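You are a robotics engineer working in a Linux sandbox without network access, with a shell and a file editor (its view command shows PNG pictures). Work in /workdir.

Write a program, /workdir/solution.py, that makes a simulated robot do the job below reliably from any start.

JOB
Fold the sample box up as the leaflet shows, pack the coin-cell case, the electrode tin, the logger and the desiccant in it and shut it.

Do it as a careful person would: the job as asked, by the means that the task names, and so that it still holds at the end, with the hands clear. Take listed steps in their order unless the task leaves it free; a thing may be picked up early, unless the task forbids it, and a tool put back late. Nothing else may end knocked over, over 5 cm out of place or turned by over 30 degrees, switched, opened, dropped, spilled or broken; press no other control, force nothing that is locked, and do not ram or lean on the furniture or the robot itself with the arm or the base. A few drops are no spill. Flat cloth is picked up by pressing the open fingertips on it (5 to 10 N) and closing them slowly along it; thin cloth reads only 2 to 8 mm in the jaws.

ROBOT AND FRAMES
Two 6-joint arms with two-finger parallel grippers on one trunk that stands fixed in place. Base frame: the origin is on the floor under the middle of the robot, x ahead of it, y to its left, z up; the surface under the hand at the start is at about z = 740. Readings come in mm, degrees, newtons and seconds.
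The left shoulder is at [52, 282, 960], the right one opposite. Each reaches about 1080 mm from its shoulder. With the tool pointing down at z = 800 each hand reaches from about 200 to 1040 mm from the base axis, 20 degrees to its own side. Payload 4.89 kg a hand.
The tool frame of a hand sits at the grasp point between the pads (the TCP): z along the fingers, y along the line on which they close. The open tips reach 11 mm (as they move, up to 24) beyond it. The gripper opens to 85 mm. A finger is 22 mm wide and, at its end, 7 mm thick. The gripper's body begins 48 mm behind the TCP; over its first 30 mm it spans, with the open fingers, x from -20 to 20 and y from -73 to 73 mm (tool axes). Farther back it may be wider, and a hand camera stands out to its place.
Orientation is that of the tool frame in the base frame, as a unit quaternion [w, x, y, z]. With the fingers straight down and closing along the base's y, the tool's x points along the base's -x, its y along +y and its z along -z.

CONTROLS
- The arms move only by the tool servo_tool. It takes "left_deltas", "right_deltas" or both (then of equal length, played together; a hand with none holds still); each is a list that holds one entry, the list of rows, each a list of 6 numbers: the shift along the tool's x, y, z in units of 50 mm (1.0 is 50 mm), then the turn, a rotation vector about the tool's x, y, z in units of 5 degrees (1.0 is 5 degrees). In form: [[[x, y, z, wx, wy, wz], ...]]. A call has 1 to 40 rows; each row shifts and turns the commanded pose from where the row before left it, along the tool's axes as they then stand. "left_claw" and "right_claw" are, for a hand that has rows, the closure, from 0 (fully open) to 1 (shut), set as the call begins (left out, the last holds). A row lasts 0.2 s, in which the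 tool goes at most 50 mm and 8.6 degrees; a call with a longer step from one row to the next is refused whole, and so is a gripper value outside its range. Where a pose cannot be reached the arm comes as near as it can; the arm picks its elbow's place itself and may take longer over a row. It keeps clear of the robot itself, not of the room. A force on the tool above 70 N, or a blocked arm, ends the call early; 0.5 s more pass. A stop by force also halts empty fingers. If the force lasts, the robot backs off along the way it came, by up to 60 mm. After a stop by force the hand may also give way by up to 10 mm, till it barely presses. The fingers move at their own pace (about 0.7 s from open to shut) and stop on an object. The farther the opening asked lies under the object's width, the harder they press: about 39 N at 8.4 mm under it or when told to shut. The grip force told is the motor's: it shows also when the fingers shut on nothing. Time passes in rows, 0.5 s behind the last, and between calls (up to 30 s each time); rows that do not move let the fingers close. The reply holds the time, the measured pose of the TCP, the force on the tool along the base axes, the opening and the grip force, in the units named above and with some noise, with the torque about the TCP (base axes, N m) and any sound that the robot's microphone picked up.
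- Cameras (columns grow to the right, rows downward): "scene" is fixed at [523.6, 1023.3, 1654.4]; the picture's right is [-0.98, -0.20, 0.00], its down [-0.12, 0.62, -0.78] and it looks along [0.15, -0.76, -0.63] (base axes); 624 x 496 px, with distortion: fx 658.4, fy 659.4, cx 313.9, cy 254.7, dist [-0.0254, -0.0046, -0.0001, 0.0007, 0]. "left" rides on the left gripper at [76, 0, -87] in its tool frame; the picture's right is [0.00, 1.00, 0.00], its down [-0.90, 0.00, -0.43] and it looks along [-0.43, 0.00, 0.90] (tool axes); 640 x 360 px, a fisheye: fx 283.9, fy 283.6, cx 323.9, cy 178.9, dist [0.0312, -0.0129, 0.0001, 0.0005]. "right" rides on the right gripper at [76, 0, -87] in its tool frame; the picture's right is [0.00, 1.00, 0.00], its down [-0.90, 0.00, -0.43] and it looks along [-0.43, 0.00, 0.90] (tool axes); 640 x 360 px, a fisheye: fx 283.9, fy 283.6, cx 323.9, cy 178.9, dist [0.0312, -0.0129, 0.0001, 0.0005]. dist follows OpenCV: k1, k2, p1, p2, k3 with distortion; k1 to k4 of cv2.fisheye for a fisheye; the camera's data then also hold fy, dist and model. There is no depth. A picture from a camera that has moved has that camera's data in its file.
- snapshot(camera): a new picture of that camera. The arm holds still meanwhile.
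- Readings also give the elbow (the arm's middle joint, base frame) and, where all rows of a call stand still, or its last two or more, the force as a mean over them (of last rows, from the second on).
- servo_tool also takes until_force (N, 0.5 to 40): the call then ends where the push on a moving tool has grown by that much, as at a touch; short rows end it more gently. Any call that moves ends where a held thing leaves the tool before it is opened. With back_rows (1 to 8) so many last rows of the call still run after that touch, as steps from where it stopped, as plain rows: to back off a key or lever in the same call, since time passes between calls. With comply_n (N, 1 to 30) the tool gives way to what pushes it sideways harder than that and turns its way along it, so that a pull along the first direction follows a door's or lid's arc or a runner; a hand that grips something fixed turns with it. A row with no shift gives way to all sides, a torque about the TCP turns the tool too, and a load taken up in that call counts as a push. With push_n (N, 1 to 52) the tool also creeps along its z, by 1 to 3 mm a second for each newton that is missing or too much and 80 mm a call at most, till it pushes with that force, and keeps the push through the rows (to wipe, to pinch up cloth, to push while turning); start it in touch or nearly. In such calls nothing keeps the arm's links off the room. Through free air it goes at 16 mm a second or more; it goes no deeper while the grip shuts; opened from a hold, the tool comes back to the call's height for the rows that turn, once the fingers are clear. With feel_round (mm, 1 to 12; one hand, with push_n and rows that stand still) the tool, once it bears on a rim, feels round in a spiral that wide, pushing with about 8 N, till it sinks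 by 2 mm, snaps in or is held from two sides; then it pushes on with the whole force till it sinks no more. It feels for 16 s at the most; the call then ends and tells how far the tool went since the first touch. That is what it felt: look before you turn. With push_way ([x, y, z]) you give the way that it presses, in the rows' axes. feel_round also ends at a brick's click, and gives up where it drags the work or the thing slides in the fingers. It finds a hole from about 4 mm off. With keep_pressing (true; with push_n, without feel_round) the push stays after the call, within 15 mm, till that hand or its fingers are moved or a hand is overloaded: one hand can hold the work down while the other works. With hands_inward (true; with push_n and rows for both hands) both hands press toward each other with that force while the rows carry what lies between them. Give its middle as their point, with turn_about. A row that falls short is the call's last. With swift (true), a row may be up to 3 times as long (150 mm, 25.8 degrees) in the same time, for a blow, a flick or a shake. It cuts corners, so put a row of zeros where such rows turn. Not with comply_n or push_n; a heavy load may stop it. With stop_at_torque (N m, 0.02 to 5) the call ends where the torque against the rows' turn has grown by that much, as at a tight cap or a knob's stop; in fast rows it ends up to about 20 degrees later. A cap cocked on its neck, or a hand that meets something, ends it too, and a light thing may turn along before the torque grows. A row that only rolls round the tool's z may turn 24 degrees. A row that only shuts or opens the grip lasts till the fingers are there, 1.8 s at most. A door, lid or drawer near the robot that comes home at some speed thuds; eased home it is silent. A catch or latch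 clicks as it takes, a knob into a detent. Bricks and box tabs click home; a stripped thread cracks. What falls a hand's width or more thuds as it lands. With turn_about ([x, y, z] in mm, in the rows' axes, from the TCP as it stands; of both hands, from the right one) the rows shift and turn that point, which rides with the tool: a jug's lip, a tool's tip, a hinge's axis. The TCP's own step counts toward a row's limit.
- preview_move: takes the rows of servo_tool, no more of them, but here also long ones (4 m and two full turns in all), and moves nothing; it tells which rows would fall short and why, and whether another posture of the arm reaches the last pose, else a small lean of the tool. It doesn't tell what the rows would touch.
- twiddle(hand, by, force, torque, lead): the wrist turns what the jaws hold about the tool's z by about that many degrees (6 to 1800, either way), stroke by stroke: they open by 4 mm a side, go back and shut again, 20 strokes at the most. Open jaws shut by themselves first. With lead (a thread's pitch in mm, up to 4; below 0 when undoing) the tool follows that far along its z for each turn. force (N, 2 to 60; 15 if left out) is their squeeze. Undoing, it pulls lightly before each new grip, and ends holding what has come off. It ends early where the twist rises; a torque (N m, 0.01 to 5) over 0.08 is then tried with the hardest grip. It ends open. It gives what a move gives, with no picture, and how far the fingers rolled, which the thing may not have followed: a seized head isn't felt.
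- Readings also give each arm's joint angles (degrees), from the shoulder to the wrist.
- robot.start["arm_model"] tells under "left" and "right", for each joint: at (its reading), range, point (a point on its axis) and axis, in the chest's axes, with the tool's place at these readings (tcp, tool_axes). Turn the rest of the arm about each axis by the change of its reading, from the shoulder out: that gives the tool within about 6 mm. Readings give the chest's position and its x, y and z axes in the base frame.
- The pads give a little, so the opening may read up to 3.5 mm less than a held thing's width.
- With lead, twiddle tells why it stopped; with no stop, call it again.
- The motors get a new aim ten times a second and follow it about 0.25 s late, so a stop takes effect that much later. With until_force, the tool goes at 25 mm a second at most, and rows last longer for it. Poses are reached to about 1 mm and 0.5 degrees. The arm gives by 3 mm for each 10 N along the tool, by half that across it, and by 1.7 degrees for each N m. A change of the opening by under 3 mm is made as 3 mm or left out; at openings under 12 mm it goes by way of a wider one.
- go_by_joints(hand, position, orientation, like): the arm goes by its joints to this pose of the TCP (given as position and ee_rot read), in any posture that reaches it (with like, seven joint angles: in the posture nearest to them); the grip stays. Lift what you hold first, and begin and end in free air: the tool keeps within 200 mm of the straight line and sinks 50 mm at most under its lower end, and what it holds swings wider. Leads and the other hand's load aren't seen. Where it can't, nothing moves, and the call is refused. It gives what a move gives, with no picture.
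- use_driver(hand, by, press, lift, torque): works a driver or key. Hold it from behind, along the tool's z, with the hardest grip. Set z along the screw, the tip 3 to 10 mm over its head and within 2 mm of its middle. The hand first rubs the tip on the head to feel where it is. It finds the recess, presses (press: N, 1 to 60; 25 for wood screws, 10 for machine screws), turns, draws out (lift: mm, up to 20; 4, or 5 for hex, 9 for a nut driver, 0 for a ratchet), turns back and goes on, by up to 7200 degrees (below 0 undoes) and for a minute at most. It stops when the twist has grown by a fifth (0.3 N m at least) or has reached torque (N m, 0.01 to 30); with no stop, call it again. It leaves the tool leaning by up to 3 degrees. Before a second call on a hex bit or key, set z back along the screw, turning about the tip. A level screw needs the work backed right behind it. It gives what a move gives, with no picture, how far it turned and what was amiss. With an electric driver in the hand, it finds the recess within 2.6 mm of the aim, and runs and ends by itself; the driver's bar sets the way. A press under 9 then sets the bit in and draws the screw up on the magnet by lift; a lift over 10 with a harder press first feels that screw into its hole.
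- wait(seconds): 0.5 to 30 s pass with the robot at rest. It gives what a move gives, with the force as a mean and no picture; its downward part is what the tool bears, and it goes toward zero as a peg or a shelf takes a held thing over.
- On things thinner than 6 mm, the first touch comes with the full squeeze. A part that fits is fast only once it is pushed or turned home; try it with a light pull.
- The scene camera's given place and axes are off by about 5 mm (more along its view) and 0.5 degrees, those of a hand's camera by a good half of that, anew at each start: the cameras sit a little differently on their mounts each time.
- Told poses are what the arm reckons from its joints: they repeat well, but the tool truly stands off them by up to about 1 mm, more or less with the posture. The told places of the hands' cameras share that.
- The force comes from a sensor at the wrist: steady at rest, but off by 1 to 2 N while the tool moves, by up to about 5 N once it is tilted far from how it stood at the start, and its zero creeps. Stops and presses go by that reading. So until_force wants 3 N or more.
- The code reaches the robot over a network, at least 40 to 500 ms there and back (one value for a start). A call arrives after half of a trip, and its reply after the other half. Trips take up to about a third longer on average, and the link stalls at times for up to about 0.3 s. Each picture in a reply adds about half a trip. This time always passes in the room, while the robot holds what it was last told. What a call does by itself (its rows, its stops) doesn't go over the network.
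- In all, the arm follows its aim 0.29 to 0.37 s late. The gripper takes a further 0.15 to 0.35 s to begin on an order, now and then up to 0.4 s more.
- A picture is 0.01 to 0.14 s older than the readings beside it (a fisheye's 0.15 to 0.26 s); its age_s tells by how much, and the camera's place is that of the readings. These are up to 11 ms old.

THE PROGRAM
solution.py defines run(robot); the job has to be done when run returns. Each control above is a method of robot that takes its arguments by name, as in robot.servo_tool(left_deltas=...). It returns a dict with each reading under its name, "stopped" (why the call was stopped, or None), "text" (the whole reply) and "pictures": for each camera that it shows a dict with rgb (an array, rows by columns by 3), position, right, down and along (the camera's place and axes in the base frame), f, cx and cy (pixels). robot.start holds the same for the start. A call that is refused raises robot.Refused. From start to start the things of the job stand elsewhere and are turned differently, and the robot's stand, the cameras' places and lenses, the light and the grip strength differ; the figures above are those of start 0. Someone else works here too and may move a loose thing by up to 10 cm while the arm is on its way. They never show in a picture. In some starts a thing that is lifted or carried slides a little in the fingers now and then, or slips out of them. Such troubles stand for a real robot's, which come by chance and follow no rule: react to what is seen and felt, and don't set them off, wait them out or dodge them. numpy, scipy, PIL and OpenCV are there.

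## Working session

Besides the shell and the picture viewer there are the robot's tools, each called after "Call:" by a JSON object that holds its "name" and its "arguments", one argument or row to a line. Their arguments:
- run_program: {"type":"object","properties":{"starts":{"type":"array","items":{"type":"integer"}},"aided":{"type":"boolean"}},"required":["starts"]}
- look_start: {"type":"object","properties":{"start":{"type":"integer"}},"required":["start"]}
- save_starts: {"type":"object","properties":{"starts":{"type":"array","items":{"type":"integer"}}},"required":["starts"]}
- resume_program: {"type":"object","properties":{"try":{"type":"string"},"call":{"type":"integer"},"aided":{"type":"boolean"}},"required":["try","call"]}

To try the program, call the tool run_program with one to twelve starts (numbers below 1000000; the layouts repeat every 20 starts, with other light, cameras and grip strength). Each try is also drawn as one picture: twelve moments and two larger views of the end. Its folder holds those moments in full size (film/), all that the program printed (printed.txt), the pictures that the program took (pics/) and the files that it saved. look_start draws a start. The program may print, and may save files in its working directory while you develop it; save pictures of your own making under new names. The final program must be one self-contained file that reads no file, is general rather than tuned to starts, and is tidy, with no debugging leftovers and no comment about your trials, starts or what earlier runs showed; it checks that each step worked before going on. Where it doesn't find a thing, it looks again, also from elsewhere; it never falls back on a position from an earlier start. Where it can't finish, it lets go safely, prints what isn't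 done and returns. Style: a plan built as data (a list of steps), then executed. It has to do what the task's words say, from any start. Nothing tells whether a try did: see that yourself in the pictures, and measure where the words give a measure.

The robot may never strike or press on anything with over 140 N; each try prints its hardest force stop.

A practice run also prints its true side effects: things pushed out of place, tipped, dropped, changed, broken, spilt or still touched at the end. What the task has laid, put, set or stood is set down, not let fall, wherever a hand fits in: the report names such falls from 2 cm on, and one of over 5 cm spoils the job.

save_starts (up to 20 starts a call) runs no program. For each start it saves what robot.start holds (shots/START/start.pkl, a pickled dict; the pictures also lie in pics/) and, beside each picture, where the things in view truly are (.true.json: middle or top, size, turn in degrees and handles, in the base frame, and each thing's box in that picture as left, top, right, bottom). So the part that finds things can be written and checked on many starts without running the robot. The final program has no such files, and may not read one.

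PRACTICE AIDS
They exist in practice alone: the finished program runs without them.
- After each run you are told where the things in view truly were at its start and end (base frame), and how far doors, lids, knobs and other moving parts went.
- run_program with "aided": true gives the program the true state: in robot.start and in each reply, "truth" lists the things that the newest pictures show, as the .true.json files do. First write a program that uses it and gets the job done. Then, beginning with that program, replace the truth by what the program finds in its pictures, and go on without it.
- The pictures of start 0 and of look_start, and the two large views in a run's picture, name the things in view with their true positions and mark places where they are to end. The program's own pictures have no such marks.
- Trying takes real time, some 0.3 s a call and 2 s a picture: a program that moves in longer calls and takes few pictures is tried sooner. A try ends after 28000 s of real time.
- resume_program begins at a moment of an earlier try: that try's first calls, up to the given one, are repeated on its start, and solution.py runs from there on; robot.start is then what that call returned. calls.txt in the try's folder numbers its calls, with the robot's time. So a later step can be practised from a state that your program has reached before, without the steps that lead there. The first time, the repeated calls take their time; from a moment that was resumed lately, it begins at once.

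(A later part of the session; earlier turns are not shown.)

View /workdir/pics/a.png

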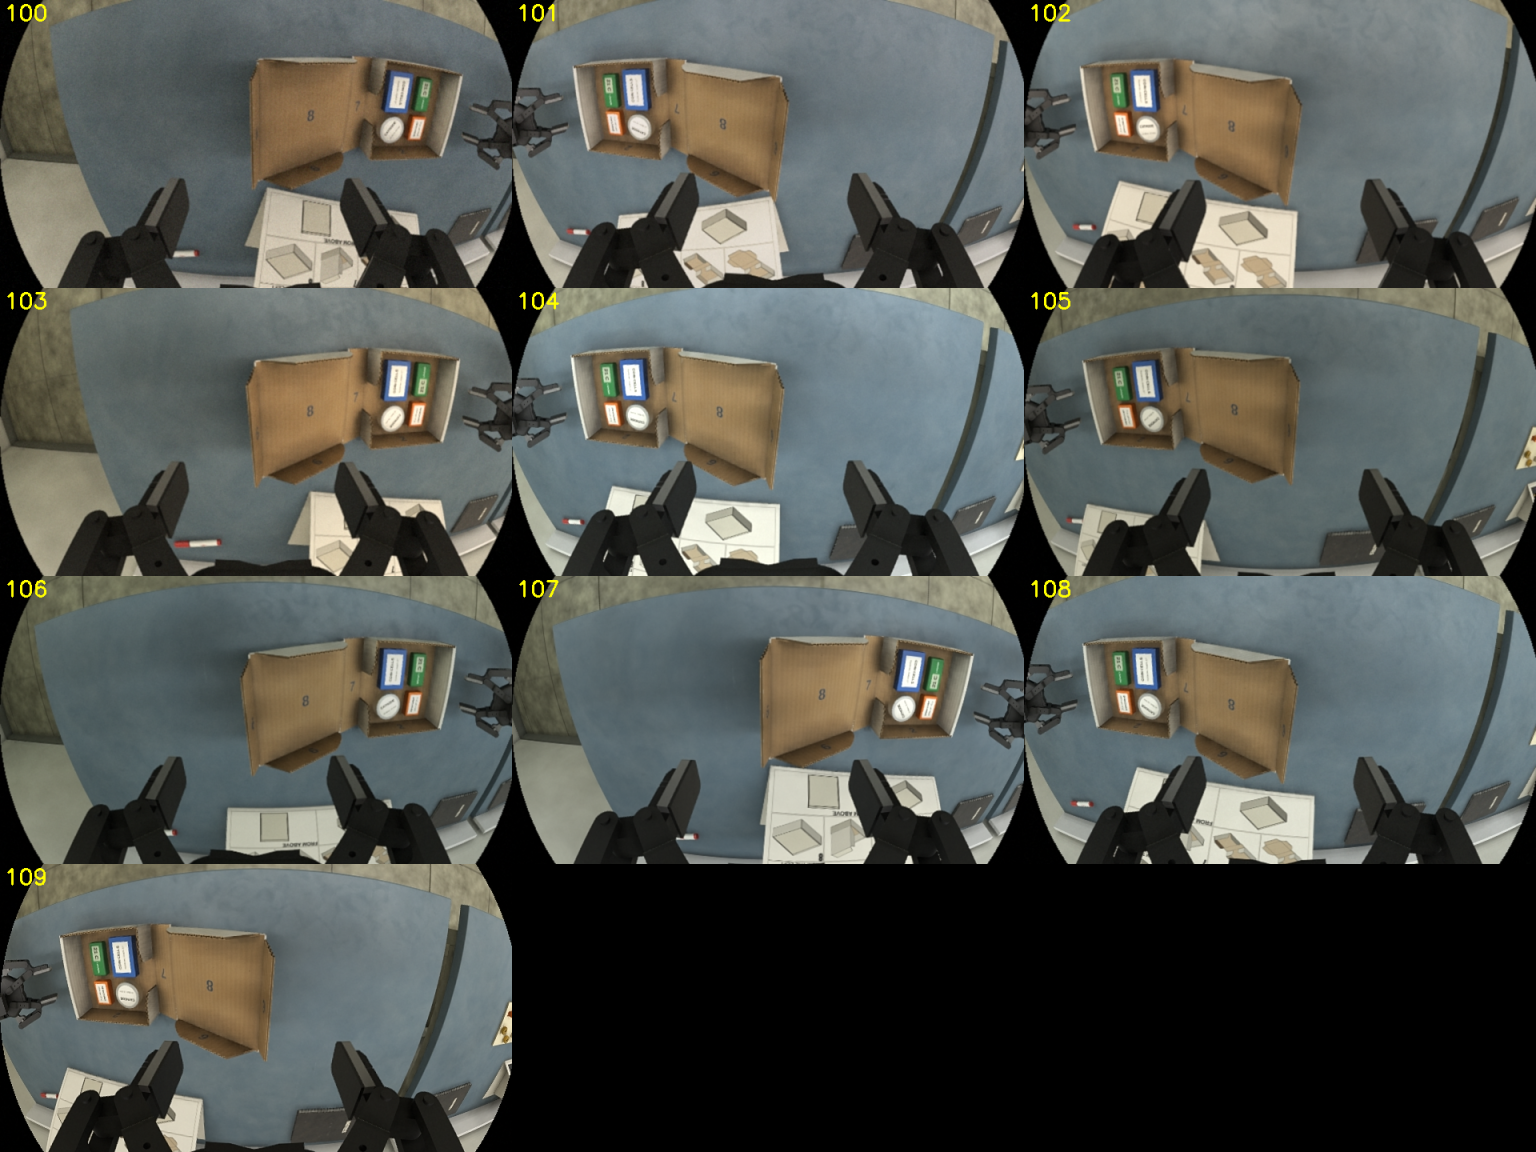

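```bash
cd /workdir; cat runs/054_start105/printed.txt; sed -n 15,50p runs/054_start105/calls.txt | cut -c1-260; ls runs/054_start105/film; ls runs/054_start105/pics | grep png | head -24
```

```text
fold up one side: stopped in row 5 (right hand): the force on the tool passed its limit at 70 N (the readings are from after the stop); the commanded pose is now the measured one
The box is packed and shut.
15 16.3 s snapshot
16 16.5 s snapshot
17 23.3 s servo_tool
18 24.5 s servo_tool
19 26.6 s servo_tool
20 26.7 s snapshot
21 26.8 s snapshot
22 29.6 s servo_tool
23 29.7 s snapshot
24 33.0 s servo_tool
25 35.8 s servo_tool
26 37.9 s servo_tool
27 39.4 s servo_tool
28 41.1 s servo_tool
29 42.3 s servo_tool
30 45.0 s servo_tool
31 45.1 s snapshot
32 45.2 s snapshot
33 49.6 s servo_tool
34 49.7 s snapshot
35 52.7 s servo_tool
36 55.5 s servo_tool
37 57.8 s servo_tool
38 61.0 s servo_tool
39 62.6 s servo_tool
40 67.7 s servo_tool
41 70.7 s servo_tool
42 72.1 s servo_tool
43 74.1 s servo_tool
44 75.3 s servo_tool
45 78.0 s servo_tool
46 78.1 s snapshot
47 78.2 s snapshot
48 82.8 s servo_tool
49 85.6 s servo_tool
50 85.7 s snapshot
00_0s.png
01_30s.png
02_55s.png
03_96s.png
04_124s.png
05_158s.png
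06_203s.png
07_253s.png
08_316s.png
09_436s.png
10_538s.png
11_663s.png
000_left.png
000_right.png
000_scene.png
003_left.png
004_right.png
008_left.png
009_right.png
012_left.png
013_right.png
017_left.png
018_right.png
023_left.png
024_right.png
027_left.png
037_left.png
038_right.png
041_left.png
057_left.png
058_right.png
062_left.png
073_left.png
075_left.png
085_left.png
090_left.png
```

```bash
cd /workdir; cat src/d_job.py 2>/dev/null || ls src
```

```text
# ---------------------------------------------------------------- keeping track

SURVEY = [(440, 230, 300, 180), (620, 200, 300, 90), (590, 390, 300, 180), (770, 330, 300, 180)]
SECOND_SURVEY = [(500, 480, 280, 180), (780, 480, 280, 180), (600, 160, 280, 180), (560, 300, 280, 100)]


class Job:
    """What is known of the bench, the box and the things, and the looks that keep it up to date."""

    def __init__(self, robot):
        self.robot, self.arms = robot, Arms(robot)
        self.references, self.mounts = {}, {hand: np.zeros(6) for hand in HANDS}
        self.box = self.bench = self.back = self.front = None
        self.expected, self.places, self.fallen = {}, {}, set()

    def adopt(self, box):
        for thing in filter(self.packed, THINGS):
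            x, y, yaw = self.places[thing]
            self.places[thing] = vec(*box.world(self.box.local((x, y, 0)))[:2], yaw + box.pose[2] - self.box.pose[2])
        self.box = self.arms.frame = box
        self.back, self.front = HANDS[::box.mirror]

    def angle(self, crease):
        return self.box.angles[crease]

    def over(self, x, y, z, bearing=180, step=45):
        """A pose with the fingers down over a point of the base frame."""
        return self.arms.taken_from(BENCH_FRAME, at(x, y, z, tool(bearing), step))

    def see(self, hand):
        view = View(hand, self.robot.snapshot(camera=hand)["pictures"][hand], self.arms.gap(hand), self.references)
        view.mount(self.mounts[hand])
        return view

    def lift_hands(self, height):
        arms = self.arms
        ways = {h: [arms.above(h, 15, step=12), arms.above(h, height)] for h in HANDS}
        arms.move_both(ways, {h: 20 for h in HANDS if arms.gap(h) < 12})

    def park_other(self, hand):
        """Takes the other hand out to its own side."""
        other, side = ("right", -1) if hand == "left" else ("left", 1)
        spot = self.over(600, 420 * side, 230)
        if np.linalg.norm(self.arms.aim(other).tip - spot.tip) > 20:
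            self.arms.move(other, [self.arms.above(other, 230), spot])
        return other

    def see_over_lid(self):
        """A picture from low behind the box, in which a lid that isn't quite down stands out against the bench."""
        self.arms.move(self.back, [at(0, 260, 110, tool(180, 40, 90))] * 3)
        return self.see(self.back)

    def see_from(self, x, half_span, height, bearing=180, y=0.0):
        """Pictures from both hands, held to either side of a point."""
        self.lift_hands(min(height, 200 if self.box and self.angle("back wall") > 15 else 120))
        ways = {hand: [self.over(x, y + half_span * s, height, bearing * s)] * 3 for hand, s in zip(HANDS, (1, -1))}
        self.arms.move_both(ways, dict.fromkeys(HANDS, 85))
        return [self.see(hand) for hand in HANDS]

    def spot_things(self, views):
        """Notes where the things are. Gives those that were seen."""
        seen = []
        for thing in THINGS:
            sightings = [s for view in views for s in thing.sightings(view) if s[1] < (6 if thing.round else 9)]
            if sightings:
                self.places[thing] = min(sightings, key=lambda s: s[1])[0]
                seen.append(thing)
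        return seen

    def survey(self):
        """Finds the blank and the things, maps the bench and works out how the cameras sit on the hands."""
        views = []
        for stations in (SURVEY, SECOND_SURVEY):
            views += [view for station in stations for view in self.see_from(*station)]
            guesses = [search_box(views[2:], Box(640, 0, yaw), 240, np.arange(-88, 89, 8)) for yaw in (0, 180)]
            box = max((fit_box(views, guess) for guess in guesses), key=lambda fit: fit[1])[0]
            box, share = fit_box(views, Box(*box.pose), mounts=self.mounts)
            self.spot_things(views)
            if share > 0.6 and len(self.places) == len(THINGS):
                break
        if share < 0.6:
            self.mounts = {hand: np.zeros(6) for hand in HANDS}
            raise Trouble("the blank is not in sight")
        self.box = box
        self.adopt(box)
        self.bench = Bench(views, box, self.places)

    def look(self, focus):
        """Measures the box, the creases last worked on and the things, from either side of Y = focus."""
        x, y, _ = self.box.world((0, focus, 0))
        raised = max(self.angle("back wall"), self.expected.get("back wall", 0)) > 15
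        self.lift_hands(220 if raised else 120)
        views = []
        for station in ((x - 25, 215, 260 if raised else 220), (x - 70, 170, 300)):
            views += self.see_from(*station, y=y)
            box, share = read_creases(views, self.box, self.expected) if self.expected else follow_box(views, self.box)
            if share > 0.5:
                break
        if share < 0.35:
            raise Trouble("the box is not in sight")
        self.adopt(box)
        self.expected = {}
        if self.angle("lid") < 60:
            self.spot_things(views)
        else:
            self.adopt(read_lid(self.see_over_lid(), box))

    def confirm(self, hand):
        """Makes sure, with this hand's camera, that the box is still where it was."""
        box, share = follow_box([self.see(hand)], self.box)
        if share > 0.35 and (np.abs(box.pose - self.box.pose) > (8, 8, 3)).any():
            self.adopt(box)
            raise Trouble("the box has been moved")

    def packed(self, thing):
        """Whether a thing was put in the box and lies clear of where the wings and the flap come down."""
        if thing not in self.places or thing in self.fallen:
            return False
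        x, y, _ = self.box.local(thing.points(self.places[thing])).T
        return np.abs(x).max() < 75 and y.min() > -70 and y.max() < 88


# ---------------------------------------------------------------- handling the things

GRIP_HEIGHT, CARRY_HEIGHT, OVER_LID = 4, 80, 190
BESIDE_LID = 138
WALLS = [(x, y, 0) for u in range(-84, 85, 4) for x, y in ((84, u), (-84, u), (u, -90), (u, -81), (u, 84))]


def find(job, thing):
    """Looks for a thing from all round the bench."""
    job.places.pop(thing, None)
    x, y, _ = job.box.pose
    for station in [(x, 300, 280, 180, y), (x, 130, 280, 180, y), *SURVEY, *SECOND_SURVEY]:
        if thing in job.spot_things(job.see_from(*station)):
            return
    raise Unseen(f"the {thing.name} is not in sight")


Grip = namedtuple("Grip", "room neighbour bearing width")


def best_grip(job, thing):
    """The grip across the thing if the fingers have room for it, else the roomiest one."""
    x, y, yaw = job.places[thing]
    obstacles = {other: other.points(place) for other, place in job.places.items() if other is not thing}
    if job.angle("inner wall") > 60:
        obstacles[None] = job.box.world(WALLS)
    ways = [(yaw, thing.size[1]), (yaw + 90, thing.size[0])]
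    grips = []
    for bearing, width in [(b, thing.size[0]) for b in (180, 150, 210, 120, 240, 90)] if thing.round else ways:
        grip = Grip(3, None, 180 + wrap(bearing, 180), width)
        for other, points in obstacles.items():
            local = np.abs((points[:, :2] - (x, y)) @ turn(EZ, bearing)[:2, :2])
            room = (local - (11, width / 2 + (18 if other else 28))).max(1).min()
            grip = grip._replace(room=room, neighbour=other) if room < grip.room else grip
        grips.append(grip)
    return max(grips, key=lambda grip: grip.room)


def hover(job, thing):
    """Brings a hand over a thing, as seen from close above. Gives the hand and its grip."""
    arms = job.arms
    for _ in range(4):
        if thing not in job.places:
            find(job, thing)
        place, bearing = job.places[thing][:2], best_grip(job, thing).bearing
        hand = HANDS[int(place[1] < 0)]
        job.park_other(hand)
        height = OVER_LID if job.angle("back wall") > 15 else 100
        way = [arms.within_reach(hand, job.over(*place, z, bearing)) for z in (height, 100, 100, 100)]
        arms.move(hand, [arms.above(hand, height)] + way, gap=85)
        if thing not in job.spot_things([job.see(hand)]):
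            find(job, thing)
        elif np.linalg.norm(job.places[thing][:2] - place) < 20:
            return hand, best_grip(job, thing)
    job.places.pop(thing, None)
    raise Unseen(f"the {thing.name} doesn't show from close by")


def set_down(job, hand, floor):
    """Lowers what the hand holds till it stands, and lets go."""
    arms = job.arms
    x, y, _ = arms.aim(hand).tip
    arms.move(hand, [at(x, y, floor + 28, step=25)], carrying=True)
    arms.settle(hand)
    arms.move(hand, [at(x, y, floor + GRIP_HEIGHT - 2, step=5)], touch=5)
    way_up = [arms.above(hand, 40, step=15)] + [arms.above(hand, 110)] * 3
    arms.move(hand, arms.stay(hand, 4) + way_up, gap=arms.gap(hand) + 7)


def pick_up(job, thing, hand, grip):
    arms = job.arms
    x, y, _ = job.places[thing]
    arms.settle(hand)
    arms.move(hand, [job.over(x, y, 66, grip.bearing)] * 2, gap=min(grip.width + 14, 85))
    if arms.move(hand, [job.over(x, y, GRIP_HEIGHT, grip.bearing, 5)], touch=8):
        raise Trouble(f"the fingers met something beside the {thing.name}")
    arms.move(hand, arms.stay(hand, 4), gap=grip.width - 9)
    if abs(arms.gap(hand) - grip.width + 1) > 5:
        arms.move(hand, arms.stay(hand, 3), gap=min(arms.gap(hand) + 14, 85))
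        raise Trouble(f"the {thing.name} is not in the fingers")


def carry(job, thing, hand, grip, way, floor):
    """Picks up the thing under the hand, takes it along the way and sets it down."""
    arms = job.arms
    pick_up(job, thing, hand, grip)
    yaw, start = job.places.pop(thing)[2], arms.aim(hand)
    way = [arms.above(hand, 20, step=10), arms.above(hand, way[0].tip[2], step=30)] + [slowly(pose, 30) for pose in way]
    try:
        arms.move(hand, way, carrying=True)
        set_down(job, hand, floor)
    except Trouble:
        if abs(arms.gap(hand) - grip.width + 1) < 4:
            over_start = arms.within_reach(hand, at(*start.tip[:2], OVER_LID, start.axes))
            arms.move(hand, [arms.above(hand, OVER_LID), over_start, at(*start.tip[:2], CARRY_HEIGHT)])
            set_down(job, hand, 0)
        else:
            job.fallen.add(thing)
        raise
    turned = turn_between(arms.world(way[-1])[1].T, arms.world(start)[1].T)[2]
    job.places[thing] = vec(*job.box.world(way[-1].tip)[:2], yaw + turned)
    job.spot_things([job.see(hand)])


def set_aside(job, thing, areas):
    """Moves a thing to the nearest free spot that is well outside these areas."""
    hand, grip = hover(job, thing)
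    place = job.places[thing]
    spots = Bench.GRID[::3, ::3].reshape(-1, 3)
    free = (job.bench.room(spots) > thing.radius + 30) & (overstretch(hand, spots) == 0)
    free &= (np.abs(spots[:, 1]) < 580) & (spots[:, 1] * place[1] > 0)
    for box, area in areas:
        free &= area.distance(box, spots) > thing.radius + 20
    for other, its_place in job.places.items():
        if other is not thing:
            free &= np.linalg.norm(spots[:, :2] - its_place[:2], axis=1) > thing.radius + other.radius + 30
    if not free.any():
        raise Trouble(f"there is no free spot for the {thing.name}")
    x, y, _ = min(spots[free], key=lambda spot: np.linalg.norm(spot[:2] - place[:2]))
    carry(job, thing, hand, grip, [job.over(x, y, 30, grip.bearing)], 0)


def way_to_slot(job, thing, hand):
    """Low, away from the back of the bench and round the raised lid; over it only where the arm doesn't reach round."""
    x, y, _ = job.box.local((*job.places[thing][:2], BENCH_Z))
    beside = BESIDE_LID if x > 40 else -BESIDE_LID
    detour = [(beside, y), (beside, 80)] if y > 90 else [(min(x, BESIDE_LID), y)]
    way = [(*point, CARRY_HEIGHT) for point in (*detour, thing.slot)]
    if y > 90 and overstretch(hand, job.box.world(way[:-1])).any():
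        return [(*thing.slot, OVER_LID), way[-1]]
    return way


def locate_fallen(job, thing):
    """The point of the box's floor plane under a thing that lies in or near the box, whichever way up."""
    x, y, _ = job.box.pose
    views = job.see_from(x - 25, 130, 280, y=y)
    grid = np.stack(np.mgrid[-180:181:4, -180:181:4, 6:60:4], -1)
    points = job.box.world(grid.reshape(-1, 3))
    filled = np.all([job.bench.room(points) > 0] + [thing.may_fill(view, job.box, points) for view in views], axis=0)
    for other, place in job.places.items():
        if other is not thing:
            filled &= (Area(other.points(place)).distance(BENCH_FRAME, points) > 3) | (points[:, 2] > BENCH_Z + 30)
    parts = label(filled.reshape(grid.shape[:3]))[0]
    if filled.sum() < 40:
        raise Unseen(f"the {thing.name} is not in sight")
    return grid[parts == np.bincount(parts[parts > 0]).argmax()].mean(0) * (1, 1, 0)


def draw_clear(job, thing):
    """Presses on a thing that stands on its edge or lies too near a wall, and draws it away to lie flat and free."""
    arms, middle = job.arms, locate_fallen(job, thing)
    wall = min(WALLS, key=lambda point: np.linalg.norm(middle - point))
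    room = np.linalg.norm(middle - wall)
    start, end = ((wall + (middle - wall) * (max(room, 14) + drawn) / room)[:2] for drawn in (0, 30))
    hand = HANDS[int(job.box.world(middle)[1] < 0)]
    job.park_other(hand)
    job.fallen.add(thing)
    arms.move(hand, [arms.above(hand, OVER_LID), at(*start, OVER_LID, tool())] + [at(*start, 85)] * 2, gap=0)
    arms.settle(hand)
    if arms.move(hand, [at(*start, 13, step=4)], touch=4):
        arms.drag(hand, [at(*end, arms.tip(hand)[2], step=1.5)], 7)
    arms.move(hand, [arms.above(hand, 110, step=20)], gap=20)


def pack(job, things):
    """Packs the first of these things that isn't in the box, or makes room for the fingers beside it.

    One that has fallen into the box is set in its place too, unless it lies hemmed in by those that are packed.
    """
    thing = next(thing for thing in things if not job.packed(thing))
    try:
        hand, grip = hover(job, thing)
    except Unseen:
        draw_clear(job, thing)
        return
    job.fallen.discard(thing)
    if grip.room >= 0:
        axes = tool() if grip.width == thing.size[1] else tool(90 if hand == job.back else -90)
        carry(job, thing, hand, grip, [at(*point, axes) for point in way_to_slot(job, thing, hand)], CARD)
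    elif grip.neighbour and not job.packed(grip.neighbour):
        set_aside(job, grip.neighbour, [(job.box, work_area(job))])
    elif not (grip.neighbour and job.packed(thing)):
        draw_clear(job, thing)


# ---------------------------------------------------------------- making room

# Where the fingers need bare bench for each fold.
FINGER_SPOTS = {
    **{f"{side} side": [(166 * s, -22), (166 * s, 32)] for side, s in SIDES.items()},
    **{f"{side} {end} ear": [(148 * s, 115 * e)] for side, s in SIDES.items() for end, e in ENDS.items()},
    **{f"{side} wing": [(152 * s, 228), (152 * s, 282)] for side, s in SIDES.items()},
    "front wall": [(-26, -229), (26, -229)],
    "flap": [(-26, 382), (26, 382)],
}


def finger_spots(job):
    """Those of the folds that are still to come."""
    spots = [(x, y, 0) for crease, spots in FINGER_SPOTS.items() if job.angle(crease) < 30 for x, y in spots]
    return np.array(spots + [(0, 0, 0)], float)


def work_area(job):
    return Area([*job.box.corners(), *finger_spots(job)])


def in_the_way(job, areas):
    return [thing for thing, place in job.places.items()
            if any(area.distance(box, thing.points(place)).min() < 6 for box, area in areas)]


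def clear_away(job, areas):
    """Sets aside the things within these areas. Tells whether there were any."""
    things = in_the_way(job, areas)
    for thing in things:
        set_aside(job, thing, areas + [(job.box, work_area(job))])
    return bool(things)


def awkwardness(job, box):
    """The work goes best with the blank square to the robot, within reach, and with bench under all fingers."""
    spots = finger_spots(job)
    points = box.world(spots)
    room = job.bench.room(points).min()
    beyond = np.where(spots[:, 1] > -50, overstretch(job.back, points), overstretch(job.front, points)).max()
    askew, aside = abs(wrap(box.pose[2], 180)), abs(box.world((0, 76, 0))[1])
    return 3 * max(0, 14 - room) + 3 * beyond + 2 * max(0, askew - 3) + 0.3 * max(0, aside - 60)


def route(start, end, count):
    return [start.changed(start.pose + (end.pose - start.pose) * k / count) for k in range(1, count + 1)]


def swept(job, target):
    """The areas that have to be clear for the box to go to the target and be worked on there."""
    footprint = Area(job.box.corners())
    return [(box, footprint) for box in route(job.box, target, 5) if target is not job.box] + [(target, work_area(job))]


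def best_place(job):
    """Where the box is to stand: where it is, unless another place is clearly better."""
    box = job.box
    now = awkwardness(job, box)
    if now < 30:
        return box
    square = box.pose[2] - wrap(box.pose[2], 180)
    options = [box.changed((x, y, square + yaw))
               for x in range(440, 820, 8) for y in range(-200, 201, 20) for yaw in (-7, -3, 0, 3, 7)]
    costs = np.array([awkwardness(job, b) + 0.03 * np.abs(b.pose - box.pose).sum() for b in options])
    good = np.argsort(costs)[:250]
    best = options[min(good, key=lambda i: costs[i] + 15 * len(in_the_way(job, swept(job, options[i]))))]
    return best if awkwardness(job, best) < now - 20 else box


def slide_box(job, target):
    """Takes the box by a side that stands up and slides it over the bench."""
    arms, hand = job.arms, job.back
    side = max(SIDES, key=lambda side: job.angle(f"{side} side") > 60)
    handle = at(SIDES[side] * (84 + 30 * cos(job.angle(f"{side} side"))), 30, 30, tool(90), 20)
    other = job.park_other(hand)
    arms.move(hand, [at(*handle.tip[:2], 100, handle.axes)], gap=34)
    job.confirm(other)
    arms.settle(hand)
    arms.move(hand, [handle])
    arms.move(hand, arms.stay(hand, 4), gap=0)
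    rows = int(max(np.abs(target.pose - job.box.pose) / (10, 10, 2))) + 1
    try:
        arms.move(hand, [arms.taken_from(box, handle) for box in route(job.box, target, rows)])
    finally:
        job.adopt(target)
    arms.move(hand, arms.stay(hand, 4) + [arms.above(hand, 100)], gap=30)


def make_room(job, focus):
    """Sees to it that the box stands well and that nothing lies where the fingers go."""
    for _ in range(3):
        target = best_place(job)
        if clear_away(job, swept(job, target)):
            job.look(focus)
        if target is job.box:
            return
        slide_box(job, target)
        job.look(focus)
```

```bash
cd /workdir; cat src/e_folds.py src/f_plan.py
```

```text
# ---------------------------------------------------------------- folding

def hold_down(job, hand, x, y, lean, gap, brace=0):
    """Presses the box on the bench with open fingertips, the wrist leaning away from the other hand."""
    arms = job.arms
    bearing, other = (-90, job.back) if hand == job.front else (90, job.front)
    axes = tool(bearing, lean, bearing)
    arms.move(hand, [at(x, y, 130, axes), at(x, y, 90)], gap)
    job.confirm(other)
    arms.settle(hand)
    arms.move(hand, [at(x, y, 10, axes, 30), at(x, y, -14, step=8)])
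    force = arms.force(hand)
    if force[2] < 15 or arms.tip(hand)[2] > 9:
        raise Trouble("the holding hand doesn't bear on the card")
    arms.pin(hand, Pose(vec(x, y, -14) + vec(force[0] + brace, force[1], 0) / arms.STIFFNESS, axes))


class Fold:
    """The poses of a hand that works on a panel of this length, which points out from its crease along the bench."""

    def __init__(self, crease, middle, out, length, axes):
        self.crease, self.middle, self.out, self.length, self.axes = crease, vec(*middle, 0), vec(*out, 0), length, axes

    def beside(self, distance, z, finger=0, yaw=0, roll=0, step=45):
        """The fingers' narrow sides face the crease, and the hand is turned about the corner of one finger."""
        corner, turned = np.cross(EZ, self.out) * 22 * finger, turn(EZ, yaw) @ turn(self.out, roll)
        tip = self.middle + self.out * distance + EZ * z + corner - turned @ (corner - 11 * self.out)
        return Pose(tip, turned @ self.axes, step)

    def pushing(self, angle, radius, along=0, step=45):
        """The fingertips' edge lies on the panel's outer face."""
        distance, z = radius * cos(angle) + CARD / 2 * sin(angle), radius * sin(angle) + CARD / 2 * (1 - cos(angle))
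        return Pose(self.beside(distance, z).tip + EY * along, self.axes, step)

    def pry(self, job, hand, bite=8):
        """Presses one finger against the panel's edge, lifts the edge by friction and slips the other one under.

        Gives the way that does the lifting, up to about 50 degrees.
        """
        arms, edge = job.arms, self.length
        inner = edge - bite
        arms.move(hand, [self.beside(edge + 8, z, 1, 5) for z in (100, 20, 14, 14)], gap=30)
        arms.settle(hand)
        if job.angle(self.crease) > 12:
            return [self.beside(edge + 6, 3, step=8), self.beside(0.6 * edge, 0.35 * edge, step=12)]
        arms.move(hand, [self.beside(edge + 6, -1.5, 1, 5, step=5), self.beside(inner, -1.5, 1, 5, step=5)])
        for further in (4, 8):
            if arms.force(hand) @ self.out < 6:
                arms.move(hand, [self.beside(inner - further, -1.5, 1, 5)])
        offset = (arms.tip(hand) - self.beside(edge, 0, 1, 5).tip) @ self.out
        if arms.force(hand) @ self.out < 4 or abs(offset) > 9:
            arms.move(hand, [self.beside(edge + 10, 3, 1, 5, step=8)])
            raise Trouble(f"the finger didn't find the edge of the {self.crease}")
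        job.adopt(job.box.changed((*job.box.world(offset * self.out)[:2], job.box.pose[2])))
        way = [self.beside(inner, -1.5, 1, 5), self.beside(inner, 7, 1, 5, 8), self.beside(inner, 0, -1, -3, 8)]
        for angle, ease, twist in ((16, 0, 1), (26, 1, 0.5), (36, 3, 0), (48, 5, 0)):
            way.append(self.beside((inner + ease) * cos(angle), edge * sin(angle) - 7, -1, -3 * twist, 8 * twist))
        return way


def fold_side(job):
    """Folds the handier of the sides that are still down, far enough over for it to spring back upright."""
    arms, hand = job.arms, job.back
    spots = {side: [(s * x, y, 0) for x, y in rectangle(135, 168, -30, 40)] for side, s in SIDES.items()}
    down = [side for side in SIDES if job.angle(f"{side} side") < SIDE_UP]
    points = {side: job.box.world(spots[side]) for side in down}
    ease = {side: min(job.bench.room(p).min(), 8) - overstretch(hand, p).max() for side, p in points.items()}
    side = max(down, key=ease.get)
    if clear_away(job, [(job.box, Area(spots[side]))]):
        job.look(TRAY)
    s = SIDES[side]
    hold_down(job, job.front, -18 * s, -35, 25, 52, brace=8 * s)
    job.expected = {f"{side} side": 90, f"{side} back ear": -34, f"{side} front ear": -34}
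    fold = Fold(f"{side} side", (84 * s, 5), (s, 0), 51, tool())
    way = fold.pry(job, hand)
    arms.move(hand, way + [Pose(fold.beside(12, 32).tip + 10 * EY, tool(), 12), fold.pushing(115, 38, 25, 12)])
    arms.move(hand, [fold.pushing(angle, 42, 25) for angle in (130, 140, 147, 155)], gap=0)
    x, _, z = arms.tip(hand)
    reached = np.degrees(np.arctan2(z - 1.4, x * s - 95)) + 2.3
    arms.move(hand, [fold.pushing(155 + np.clip(1.1 * (154 - reached), -4, 8), 42, 25)] * 22)
    arms.move(hand, [fold.pushing(125, 42, 25), at(115 * s, 30, 50), at(120 * s, 30, 90)], gap=12)


def fold_ear(job, side, end):
    """Sweeps an ear in and presses it toward its side; at the front, sets that side upright again."""
    arms, s, e = job.arms, SIDES[side], ENDS[end]
    if end == "back":
        hand = job.back
        hold_down(job, job.front, 0, -35, 25, 56)
    else:
        hand = job.front
        hold_down(job, job.back, 0, 25, 20, 70)
    job.expected = {f"{side} {end} ear": 87, f"{side} side": 86}

    def spot(x, y, z=17, step=45):
        return at(x * s, y * e, z, tool(), step)

    arms.move(hand, [spot(136, 106, 100)] + [spot(136, 106, 75)] * 2, gap=0)
    arms.settle(hand)
    sweep = [spot(*xy) for xy in ((122, 124), (98, 128), (72, 124), (52, 106), (46, 80), (48, 62))]
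    arms.move(hand, [spot(136, 106, step=30), *sweep] + [spot(58, 60, step=6)] * 15)
    arms.move(hand, [spot(44, 66), spot(42, 100), spot(45, 115, 45), spot(60, 115, 75)], gap=10)
    if end == "front":
        nudge = [spot(x, 55, 36, step=8) for x in (95, 95, 95, 112)]
        arms.move(hand, [spot(118, 55, 80), spot(118, 55, 36), *nudge, spot(112, 55, 80)], gap=14)


def fold_front_wall(job):
    """Stands the front wall up against the ears and breaks the crease of the wall top over them."""
    arms, hand = job.arms, job.front
    hold_down(job, job.back, 0, 25, 20, 70)
    job.expected = {"front wall": 49, "wall top": 34, "inner wall": 1}
    fold = Fold("front wall", (0, -89), (0, -1), 107, tool(-90))
    way = fold.pry(job, hand, bite=6)
    way += [fold.beside(50, 85, step=20), fold.beside(25, 90, step=15), fold.beside(2, 92, step=12)]
    way += [fold.beside(-43 * sin(angle), 54 + 43 * cos(angle)) for angle in (15, 30, 45, 60, 72, 80)]
    arms.move(hand, way + way[-1:] * 10)
    arms.move(hand, [fold.beside(-20, 95), fold.beside(20, 115), fold.beside(75, 100)])


def roll_front_wall(job):
    """Rolls the inner wall over between the open fingers, squeezes the two walls together and clicks the tabs home."""
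    arms, hand = job.arms, job.front
    hold_down(job, job.back, 0, 25, 20, 70)
    job.expected = {"front wall": 89, "wall top": 89, "inner wall": 90}

    def outer_finger(y, z, lean, gap=44, step=5):
        axes = tool(180, lean, -90)
        middle = vec(0, y, z) + vec(0, cos(lean), sin(lean)) * gap / 2
        return Pose(middle + axes[:, 2] * tips_drawn_back(gap), axes, step)

    arms.move(hand, [at(0, -200, 150, tool(180, 30, -90)), outer_finger(-174, 45, 50, step=45)], gap=44)
    arms.settle(hand)
    arms.move(hand, [outer_finger(-154, 32, 50, step=45), outer_finger(-99, 42, 50, step=15)])
    for way in (((-99, 35, 42),), ((-97, 29, 34),), ((-94, 24, 26), (-91, 16, 15))):
        arms.move(hand, [outer_finger(*spot) for spot in way])
    arms.move(hand, [outer_finger(-91, 14, 8, 22, 45)] * 2, gap=22)
    arms.move(hand, [at(0, -82, 15, tool())] * 3 + [at(0, -83, 18), at(0, -85, 22)] + [at(0, -86, 23)] * 2, gap=0)
    y, flat = arms.tip(hand)[1], arms.gap(hand) < 13
    if flat:
        arms.move(hand, [at(0, y, 3, step=5)])
    arms.move(hand, [at(0, y, 17)] * 3 + [at(0, y, 70)], gap=30)
    if not flat:
        raise Trouble("the inner wall didn't come flat against the front wall")
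    for x in (0, -46, 46):
        if x == 0 or arms.clicks < 2:
            arms.move(hand, [at(x, y, 70)] * 2 + [at(x, y, 56), at(x, y, 43, step=5)], gap=0)
            arms.move(hand, [at(x, y, 70)])
    arms.move(hand, [arms.above(hand, 100)], gap=20)


def fold_wing(job, side):
    """Folds a wing nearly flat on the lid, so that it springs back to just past upright."""
    arms, hand, s = job.arms, job.back, SIDES[side]
    hold_down(job, job.front, -12 * s, 212, 21, 46, brace=8 * s)
    job.expected = {f"{side} wing": 95}
    fold = Fold(f"{side} wing", (79.6 * s, 255), (s, 0), 42, tool())
    way = fold.pry(job, hand)
    arms.move(hand, way + [Pose(fold.beside(10, 26).tip + 8 * EY, tool(), 12), fold.pushing(115, 29, 13, 12)])
    arms.move(hand, [fold.pushing(angle, 33, 13) for angle in (130, 142, 153, 163) + (168,) * 24], gap=0)
    way_back = [fold.pushing(150, 33, 13), fold.pushing(125, 33, 13), at(111 * s, 268, 41), at(116 * s, 268, 90)]
    arms.move(hand, way_back, gap=12)


def fold_flap(job):
    """Folds the flap only a little past upright: it is to spring out against the front wall and keep the lid shut."""
    arms, hand = job.arms, job.back
    hold_down(job, job.front, 0, 205, 21, 50)
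    job.expected = {"flap": 52}
    fold = Fold("flap", (0, 308.2), (0, 1), 43, tool(90))
    arms.move(hand, fold.pry(job, hand) + [fold.beside(10, 26, step=12), fold.pushing(110, 30, step=12)])
    arms.move(hand, [at(0, 335, 30, step=15), at(0, 365, 42, step=15), at(0, 375, 70)], gap=40)


def fold_back_wall(job):
    """Takes the lid by its flap, stands the back wall up and lets it down again as far as it springs back."""
    arms, hand, flap = job.arms, job.back, job.angle("flap")
    hold_down(job, job.front, 0, -15, 27, 60)
    job.expected = {"back wall": 31, "lid": 0, "flap": flap}

    def pinch(angle, depth=21, step=45):
        slope, radius = angle + np.interp(angle, (38, 90), (flap, 38)), 219.2 + min(angle / 8, 2.5)
        tip = vec(0, 89 + radius * cos(angle) + depth * cos(slope), 1.4 + radius * sin(angle) + depth * sin(slope))
        return Pose(tip, tool(180, 90 - slope, 90), step)

    start = max(job.angle("back wall"), 0)
    arms.move(hand, [pinch(start, 120), pinch(start, 60)], gap=34)
    arms.settle(hand)
    arms.move(hand, [pinch(start, step=15)])
    arms.move(hand, [pinch(start)] * 3, gap=0)
    arms.move(hand, [pinch(angle) for angle in [*np.arange(start + 5, 88, 5), *[88] * 9]], carrying=True)
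    arms.move(hand, [pinch(angle) for angle in (*range(82, 39, -6), 38)], carrying=True)
    arms.move(hand, [pinch(38)] * 3 + [pinch(38, 70)], gap=40)


# ---------------------------------------------------------------- shutting

LID_LENGTH, HINGE_HEIGHT = 168, 52.7


def against_front_wall(y, z, step=45):
    """The front hand, leaning, with the edge of its fingertips at this point."""
    axes = tool(-90, 45, -90)
    return Pose(vec(0, y, z) + axes[:, 0] * 11 + axes[:, 2] * tips_drawn_back(50), axes, step)


def behind_lid(y, z, lean=40, offset=7, step=45):
    """The back hand, open by 70 mm, with the inner face of its front finger this far behind a point."""
    axes = tool(180, lean, 90)
    middle = vec(0, y, z) + (35 + offset) * vec(0, cos(lean), -sin(lean))
    return Pose(middle + axes[:, 2] * tips_drawn_back(70), axes, step)


def on_lid(opening, radius, step=45):
    y, z = 89 - radius * cos(opening), HINGE_HEIGHT + radius * sin(opening)
    return behind_lid(y + CARD / 2 * sin(opening), z + CARD / 2 * cos(opening), step=step)


def astride_hinge(opening, y, step):
    """One finger of the back hand on the back wall, the other one on the lid."""
    lean = opening + np.degrees(np.arcsin((1.4 - 2 * sin(opening) + 11 * cos(opening)) / 70))
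    return behind_lid(y, 41.7, lean, -70, step)


def astride_flap(opening, beyond, hinge, lift=0, tilt=23, step=45):
    """One finger of the front hand, open by 60 mm, on the lid; the other one lower and this far beyond its edge."""
    forward, up = vec(0, -cos(opening), sin(opening)), vec(0, sin(opening), cos(opening))
    axes = tool(180, tilt - opening, -90)
    middle = forward * (LID_LENGTH + beyond - 30 * cos(tilt)) + up * (CARD / 2 + lift - 30 * sin(tilt))
    return Pose(vec(0, hinge, HINGE_HEIGHT) + middle + axes[:, 2] * tips_drawn_back(60), axes, step)


def shut_lid(job):
    """The back hand brings the lid down; the front hand takes it over, tucks the flap in and presses it home."""
    arms, back, front = job.arms, job.back, job.front
    arms.move(front, [against_front_wall(-130, 150), against_front_wall(-115, 70)], gap=50)
    job.confirm(back)
    job.expected = {"back wall": 88, "lid": 92, "flap": 86}
    arms.settle(front)
    arms.move(front, [against_front_wall(-110, 46), against_front_wall(-91.5, 46, 10)])
    arms.move(back, [behind_lid(340, 260), behind_lid(340, 95)], gap=70)
    arms.settle(back)
    arc = [behind_lid(89 + 205 * cos(a) + 1.4 * sin(a), 1.4 + 205 * sin(a) - 1.4 * cos(a)) for a in range(26, 91, 8)]
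    arms.move(back, [behind_lid(290, 85), *arc])
    arms.move(back, [on_lid(80, 140), on_lid(70, 125), on_lid(60, 110), on_lid(50, 96)])
    arms.move(back, [on_lid(44, 88), on_lid(38, 80, 10), astride_hinge(30, 93, 8), astride_hinge(24, 91.5, 6)], swing=3)

    arms.move(front, [against_front_wall(-125, 46, 15), at(0, -170, 130, tool(-135, 30, -90)),
                      astride_flap(24, 50, 89, 50), astride_flap(24, 32, 89, 22)], gap=60)
    arms.settle(front)
    arms.move_both({front: [astride_flap(24, 32, 89, 8, step=8), astride_flap(22, 30, 88, step=5)],
                    back: [astride_hinge(24, 88, 1)]})
    arms.move(back, [behind_lid(87.5, 47, 46, -70)], swing=4)
    for opening, beyond, hinge, step in ((21, 10, 86, 7), (20, 0, 85, 5), (19, -7, 84, 5)):
        arms.move_both({front: [astride_flap(opening, beyond, hinge, step=step)],
                        back: [behind_lid(hinge - 0.5, 47, 46, -70, 0.5)]}, swing=4)
    arms.move(front, [astride_flap(14, -7, 84, step=5), astride_flap(9.5, -7, 84, step=5)])
    arms.move(front, [astride_flap(9.5, 4, 84, step=5), astride_flap(9, 9, 84, tilt=14, step=5)], swing=3)
    arms.move(front, [astride_flap(a, 10, 84, tilt=a + 3) for a in (7, 5, 3, 1) + (-1.5,) * 8])

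    tip = arms.aim(back).tip
    arms.move(back, [Pose(tip + (0, 6, 2), step=3), Pose(tip + (0, 40, 30), step=15), Pose(tip + (0, 100, 130))])
    arms.move(front, [arms.above(front, 64, step=3), arms.above(front, 120)])


# ---------------------------------------------------------------- the plan

# The focus is the Y on which the looks are centred; with room, the box is first put where the fingers can get at it.
Step = namedtuple("Step", "name action arguments done focus room", defaults=(False,))

TRAY, LID, WHOLE = 15, 170, 60
DOUBLE_WALL = ("front wall", "wall top", "inner wall")
SIDE_UP = 75
TRIES = 6


def folded(least, *creases):
    return lambda job: sum(map(job.angle, creases)) >= least


def clicked_home(job):
    return job.arms.clicks >= 2 and folded(255, *DOUBLE_WALL)(job)


def sides_up(count):
    return lambda job: sum(job.angle(f"{side} side") >= SIDE_UP for side in SIDES) >= count


def packed(things):
    return lambda job: all(map(job.packed, things))


PLAN = [
    Step("fold up one side", fold_side, (), sides_up(1), TRAY),
    Step("fold up the other side", fold_side, (), sides_up(2), TRAY, room=True),
    *[Step(f"fold in the {side} {end} ear", fold_ear, (side, end), folded(72, f"{side} {end} ear"), TRAY, room=True)
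      for end in ("back", "front") for side in ("near", "far")],
    Step("fold up the front wall", fold_front_wall, (), folded(65, *DOUBLE_WALL), TRAY, room=True),
    Step("roll the inner wall over", roll_front_wall, (), clicked_home, TRAY),
    *[Step(f"fold up the {side} wing", fold_wing, (side,), folded(90, f"{side} wing"), LID, room=True)
      for side in SIDES],
    Step("fold up the flap", fold_flap, (), folded(38, "flap"), LID, room=True),
    Step("fold up the back wall", fold_back_wall, (), folded(20, "back wall"), LID),
    *[Step(f"pack the {thing.name}", pack, (THINGS[:i + 1],), packed(THINGS[:i + 1]), WHOLE)
      for i, thing in enumerate(THINGS)],
    Step("shut the lid", shut_lid, (), folded(177, "back wall", "lid"), WHOLE),
]


def attempt(job, name, action, *arguments):
    try:
        action(*arguments)
    except (Trouble, job.robot.Refused) as trouble:
        print(f"{name}: {trouble}")
        return False
    return True


def work(job, step):
    if step.room:
        make_room(job, step.focus)
    step.action(job, *step.arguments)


def look_twice(job, step):
    return any(attempt(job, step.name, job.look, step.focus) for _ in range(2))


def carry_out(job, plan):
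    """Works on each step till a look shows it done. Gives the steps that are left."""
    focus = None
    for i, step in enumerate(plan):
        in_sight = step.focus == focus or look_twice(job, step)
        focus = step.focus
        for _ in range(TRIES):
            if in_sight and not step.done(job):
                attempt(job, step.name, work, job, step)
                in_sight = look_twice(job, step)
        if not (in_sight and step.done(job)):
            return plan[i:]
    return []


def run(robot):
    job = Job(robot)
    surveyed = any(attempt(job, "survey", job.survey) for _ in range(2))
    left = carry_out(job, PLAN) if surveyed else PLAN
    attempt(job, "clear the hands", job.lift_hands, 220)
    print("Not done: " + "; ".join(step.name for step in left) if left else "The box is packed and shut.")
```

```bash
cd /workdir; cat src/c_arms.py; cat dev/build.sh; cat dev/rescase.sh; cat dev/mkres.py
```

```text
# ---------------------------------------------------------------- moving

# The tip is the middle of the shut fingertips; step is the longest shift in one row on the way there.
Pose = namedtuple("Pose", "tip axes step", defaults=(None, 45))


def at(x, y, z, axes=None, step=45):
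    return Pose(vec(x, y, z), axes, step)


def slowly(pose, step):
    return pose._replace(step=step)


def tool(camera=180, lean=0, toward=0):
    """Fingers down with the camera at this bearing, then leaned with the wrist toward the other bearing."""
    return turn((-sin(toward), cos(toward), 0), lean) @ turn(EZ, camera - 180) @ np.diag([-1.0, 1, -1])


SHOULDERS = {"left": vec(60, 420), "right": vec(60, -420)}
REACH, FULL_REACH = 895, 918


def overstretch(hand, points):
    """How far these points of the base frame lie beyond the arm's easy reach over the bench."""
    return np.maximum(np.linalg.norm(np.asarray(points)[..., :2] - SHOULDERS[hand], axis=-1) - REACH, 0)


class Arms:
    """Moves the hands through poses that are given in the frame of a box."""

    STIFFNESS = 2.7

    def __init__(self, robot):
        self.robot, self.state = robot, robot.start
        self.frame = BENCH_FRAME
        self.aims = {hand: self.measured(hand) for hand in HANDS}
        self.pinned, self.clicks = {}, 0

    def measured(self, hand):
        w, *xyz = self.state[f"{hand}_ee_rot"]
        return vec(*self.state[f"{hand}_position"]), Rotation.from_quat([*xyz, w]).as_matrix()

    def world(self, pose, frame=None):
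        frame = frame or self.frame
        axes = frame.axes @ pose.axes * [1, frame.mirror, 1]
        return frame.world(pose.tip) - axes[:, 2] * TIP, axes

    def local(self, place, axes):
        return Pose(self.frame.local(place + axes[:, 2] * TIP), self.frame.axes.T @ axes * [1, self.frame.mirror, 1])

    def taken_from(self, frame, pose):
        return slowly(self.local(*self.world(pose, frame)), pose.step)

    def tip(self, hand):
        return self.local(*self.measured(hand)).tip

    def aim(self, hand):
        return self.local(*self.aims[hand])

    def force(self, hand):
        return self.frame.axes.T @ self.state[f"{hand}_contact_force"]

    def gap(self, hand):
        return self.state[f"{hand}_finger_gap"]

    def within_reach(self, hand, pose):
        """The pose, drawn in toward the shoulder if the arm doesn't reach that far at its height."""
        out = self.frame.world(pose.tip)[:2] - SHOULDERS[hand]
        excess = max(0, 1 - np.sqrt(FULL_REACH ** 2 - (pose.tip[2] + 50) ** 2) / np.linalg.norm(out))
        return pose._replace(tip=pose.tip - excess * vec(*out, 0) @ self.frame.axes)

    def above(self, hand, height, step=45):
        x, y, z = self.aim(hand).tip
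        return self.within_reach(hand, at(x, y, max(z, height), step=step))

    def stay(self, hand, rows):
        return [self.aim(hand)] * rows

    def unloaded(self, hand):
        """The measured pose, less what the arm gives under its load."""
        place, axes = self.measured(hand)
        force = vec(*self.state[f"{hand}_contact_force"])
        return place - force / self.STIFFNESS * (np.linalg.norm(force) > 6), axes

    def settle(self, hand):
        """Counts the hand's next moves from where it is measured to be."""
        self.aims[hand] = self.unloaded(hand)

    def pin(self, hand, pose):
        """Keeps the hand aimed at this pose while the other one works."""
        self.pinned[hand] = self.world(pose)

    def path(self, hand, way, swing):
        poses, last = [], self.aim(hand)
        for pose in way:
            spin = np.zeros(3) if pose.axes is None else turn_between(last.axes, pose.axes)
            shift = pose.tip - last.tip
            rows = int(np.ceil(max(np.linalg.norm(shift) / pose.step, np.linalg.norm(spin) / swing, 0.5) - 1e-6))
            poses += [Pose(last.tip + shift * k / rows, last.axes @ turn(spin, k / rows)) for k in range(1, rows + 1)]
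            last = poses[-1]
        return poses

    def rows(self, hand, poses, count):
        rows = []
        for place, axes in map(self.world, poses):
            before, held = self.aims[hand]
            rows.append([*map(float, held.T @ (place - before) / 50), *map(float, turn_between(held, axes) / 5)])
            self.aims[hand] = (place, axes)
        return [rows + [[0.0] * 6] * (count - len(rows))]

    def drag(self, hand, way, force):
        """Plays the way while the hand bears down with this force."""
        path = self.path(hand, way, 8.5)
        self.state = self.robot.servo_tool(**{f"{hand}_deltas": self.rows(hand, path, len(path))}, push_n=force)
        self.settle(hand)

    def move(self, hand, way, gap=None, **options):
        return self.move_both({hand: way}, {} if gap is None else {hand: gap}, **options)

    def move_both(self, ways, gaps=(), swing=8.5, carrying=False, touch=None):
        """Plays the ways together. Tells whether they were ended by a touch of the force asked for."""
        self.pinned = {hand: aim for hand, aim in self.pinned.items() if hand not in ways}
        paths = {hand: self.path(hand, way, swing) for hand, way in ways.items()}
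        options = {f"{hand}_claw": float(np.clip(1 - gap / 85, 0, 1)) for hand, gap in dict(gaps).items()}
        if touch:
            options["until_force"] = touch
        while paths:
            for hand, aim in self.pinned.items():
                if np.linalg.norm(aim[0] - self.aims[hand][0]) > 0.1:
                    paths[hand] = self.path(hand, [self.local(*aim)], swing)
            done = min(40, max(map(len, paths.values())))
            deltas = {f"{hand}_deltas": self.rows(hand, path[:done], done) for hand, path in paths.items()}
            self.state = self.robot.servo_tool(**deltas, **options)
            self.clicks += self.state["text"].count("click")
            stop = self.state["stopped"]
            if not stop and any(np.linalg.norm(self.unloaded(h)[0] - self.aims[h][0]) > 15 for h in paths):
                stop = "a pose is out of reach"
            if stop:
                for hand in HANDS:
                    self.settle(hand)
                if "as much as was asked" in stop:
                    return True
                if carrying or "left the tool" not in stop:
                    raise Trouble(stop)
                done = int(stop.split("row ")[1].split()[0]) - 1
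                paths = {hand: self.path(hand, path[done:] or path[-1:], 8.55) for hand, path in paths.items()}
            else:
                paths = {hand: path[done:] for hand, path in paths.items() if path[done:]}
        return False
cd /workdir/src; cat a_base.py b_vision.py c_arms.py d_job.py e_folds.py f_plan.py > ../final.py; cp ../final.py ../solution.py
[ "$1" = final ] || { for f in aid.py "$@"; do cat ../dev/$f >> ../solution.py; done; }
cd ..; python3 -m pyflakes final.py 2>/dev/null; python3 -c "import runpy; runpy.run_path('final.py')"; wc -l final.py
# rescase.sh RUN START CALL THING [LAST]
cd /workdir; python3 dev/mkres.py $1 $2 $3 "pack the $4" "${5:-pack the $4}"
echo "def _hook(job): job.fallen={t for t in THINGS if t.name=='$4'}" >> dev/res.py
bash dev/build.sh res.py
"""usage: mkres.py RUN START CALL FIRSTSTEP [LASTSTEP] -> dev/res.py"""
import sys,os,base64,zlib
os.chdir('/workdir/dev'); exec(open('vt.py').read())
n,s,call=map(int,sys.argv[1:4]); first=sys.argv[4]; last=sys.argv[5] if len(sys.argv)>5 else 'shut the lid'
F=R(n,s); mounts,refs,places,box,ex=state(F,call)
m0,r0,p0,b0,_=state(F,0); calls=sorted(snaps(F))[:8]
T={t.name:t for t in THINGS}
bench=Bench([vw(F,c) for c in calls],b0,{T[k]:v for k,v in p0.items()})
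st=dict(mounts={k:v.tolist() for k,v in mounts.items()},refs={k:v.tolist() for k,v in refs.items()},places={k:v.tolist() for k,v in places.items()},pose=box.pose.tolist(),angles={k:float(v) for k,v in box.angles.items()})
mp=base64.b64encode(zlib.compress(np.clip(bench.map,-120,120).astype(np.int8).tobytes())).decode()
open('res.py','w').write(f'''

def _run(robot):
    import base64,zlib
    st={st!r}
    job=Job(robot); _J[0]=job; _N[0]={call}
    job.mounts={{k:np.array(v) for k,v in st['mounts'].items()}}; job.references={{k:np.array(v,np.float32) for k,v in st['refs'].items()}}
    job.box=Box(*st['pose'],st['angles']); job.adopt(job.box)
    job.places={{t:np.array(st['places'][t.name]) for t in THINGS if t.name in st['places']}}
    job.bench=Bench.__new__(Bench); job.bench.map=np.frombuffer(zlib.decompress(base64.b64decode({mp!r})),np.int8).reshape({bench.map.shape}).astype(float)
    names=[s.name for s in PLAN]; i,j=names.index({first!r}),names.index({last!r})
    job.arms.clicks=2*(i>names.index('roll the inner wall over'))
    for h in HANDS: job.arms.settle(h)
    _hook(job)
    left=carry_out(job,PLAN[i:j+1])
    print('left',[s.name for s in left])
def _hook(job): pass
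''')
```

```bash
cd /workdir; python3 - <<'E'
import cv2,numpy as np
d='runs/054_start105/'
a=[cv2.imread(d+'pics/'+n) for n in ('023_left.png','024_right.png','027_left.png','037_left.png','038_right.png','041_left.png')]
im=np.vstack([np.hstack(a[0:2]),np.hstack(a[2:4]),np.hstack(a[4:6])])
cv2.imwrite('pics/a.png',im)
E
```

```text
(no output)
```

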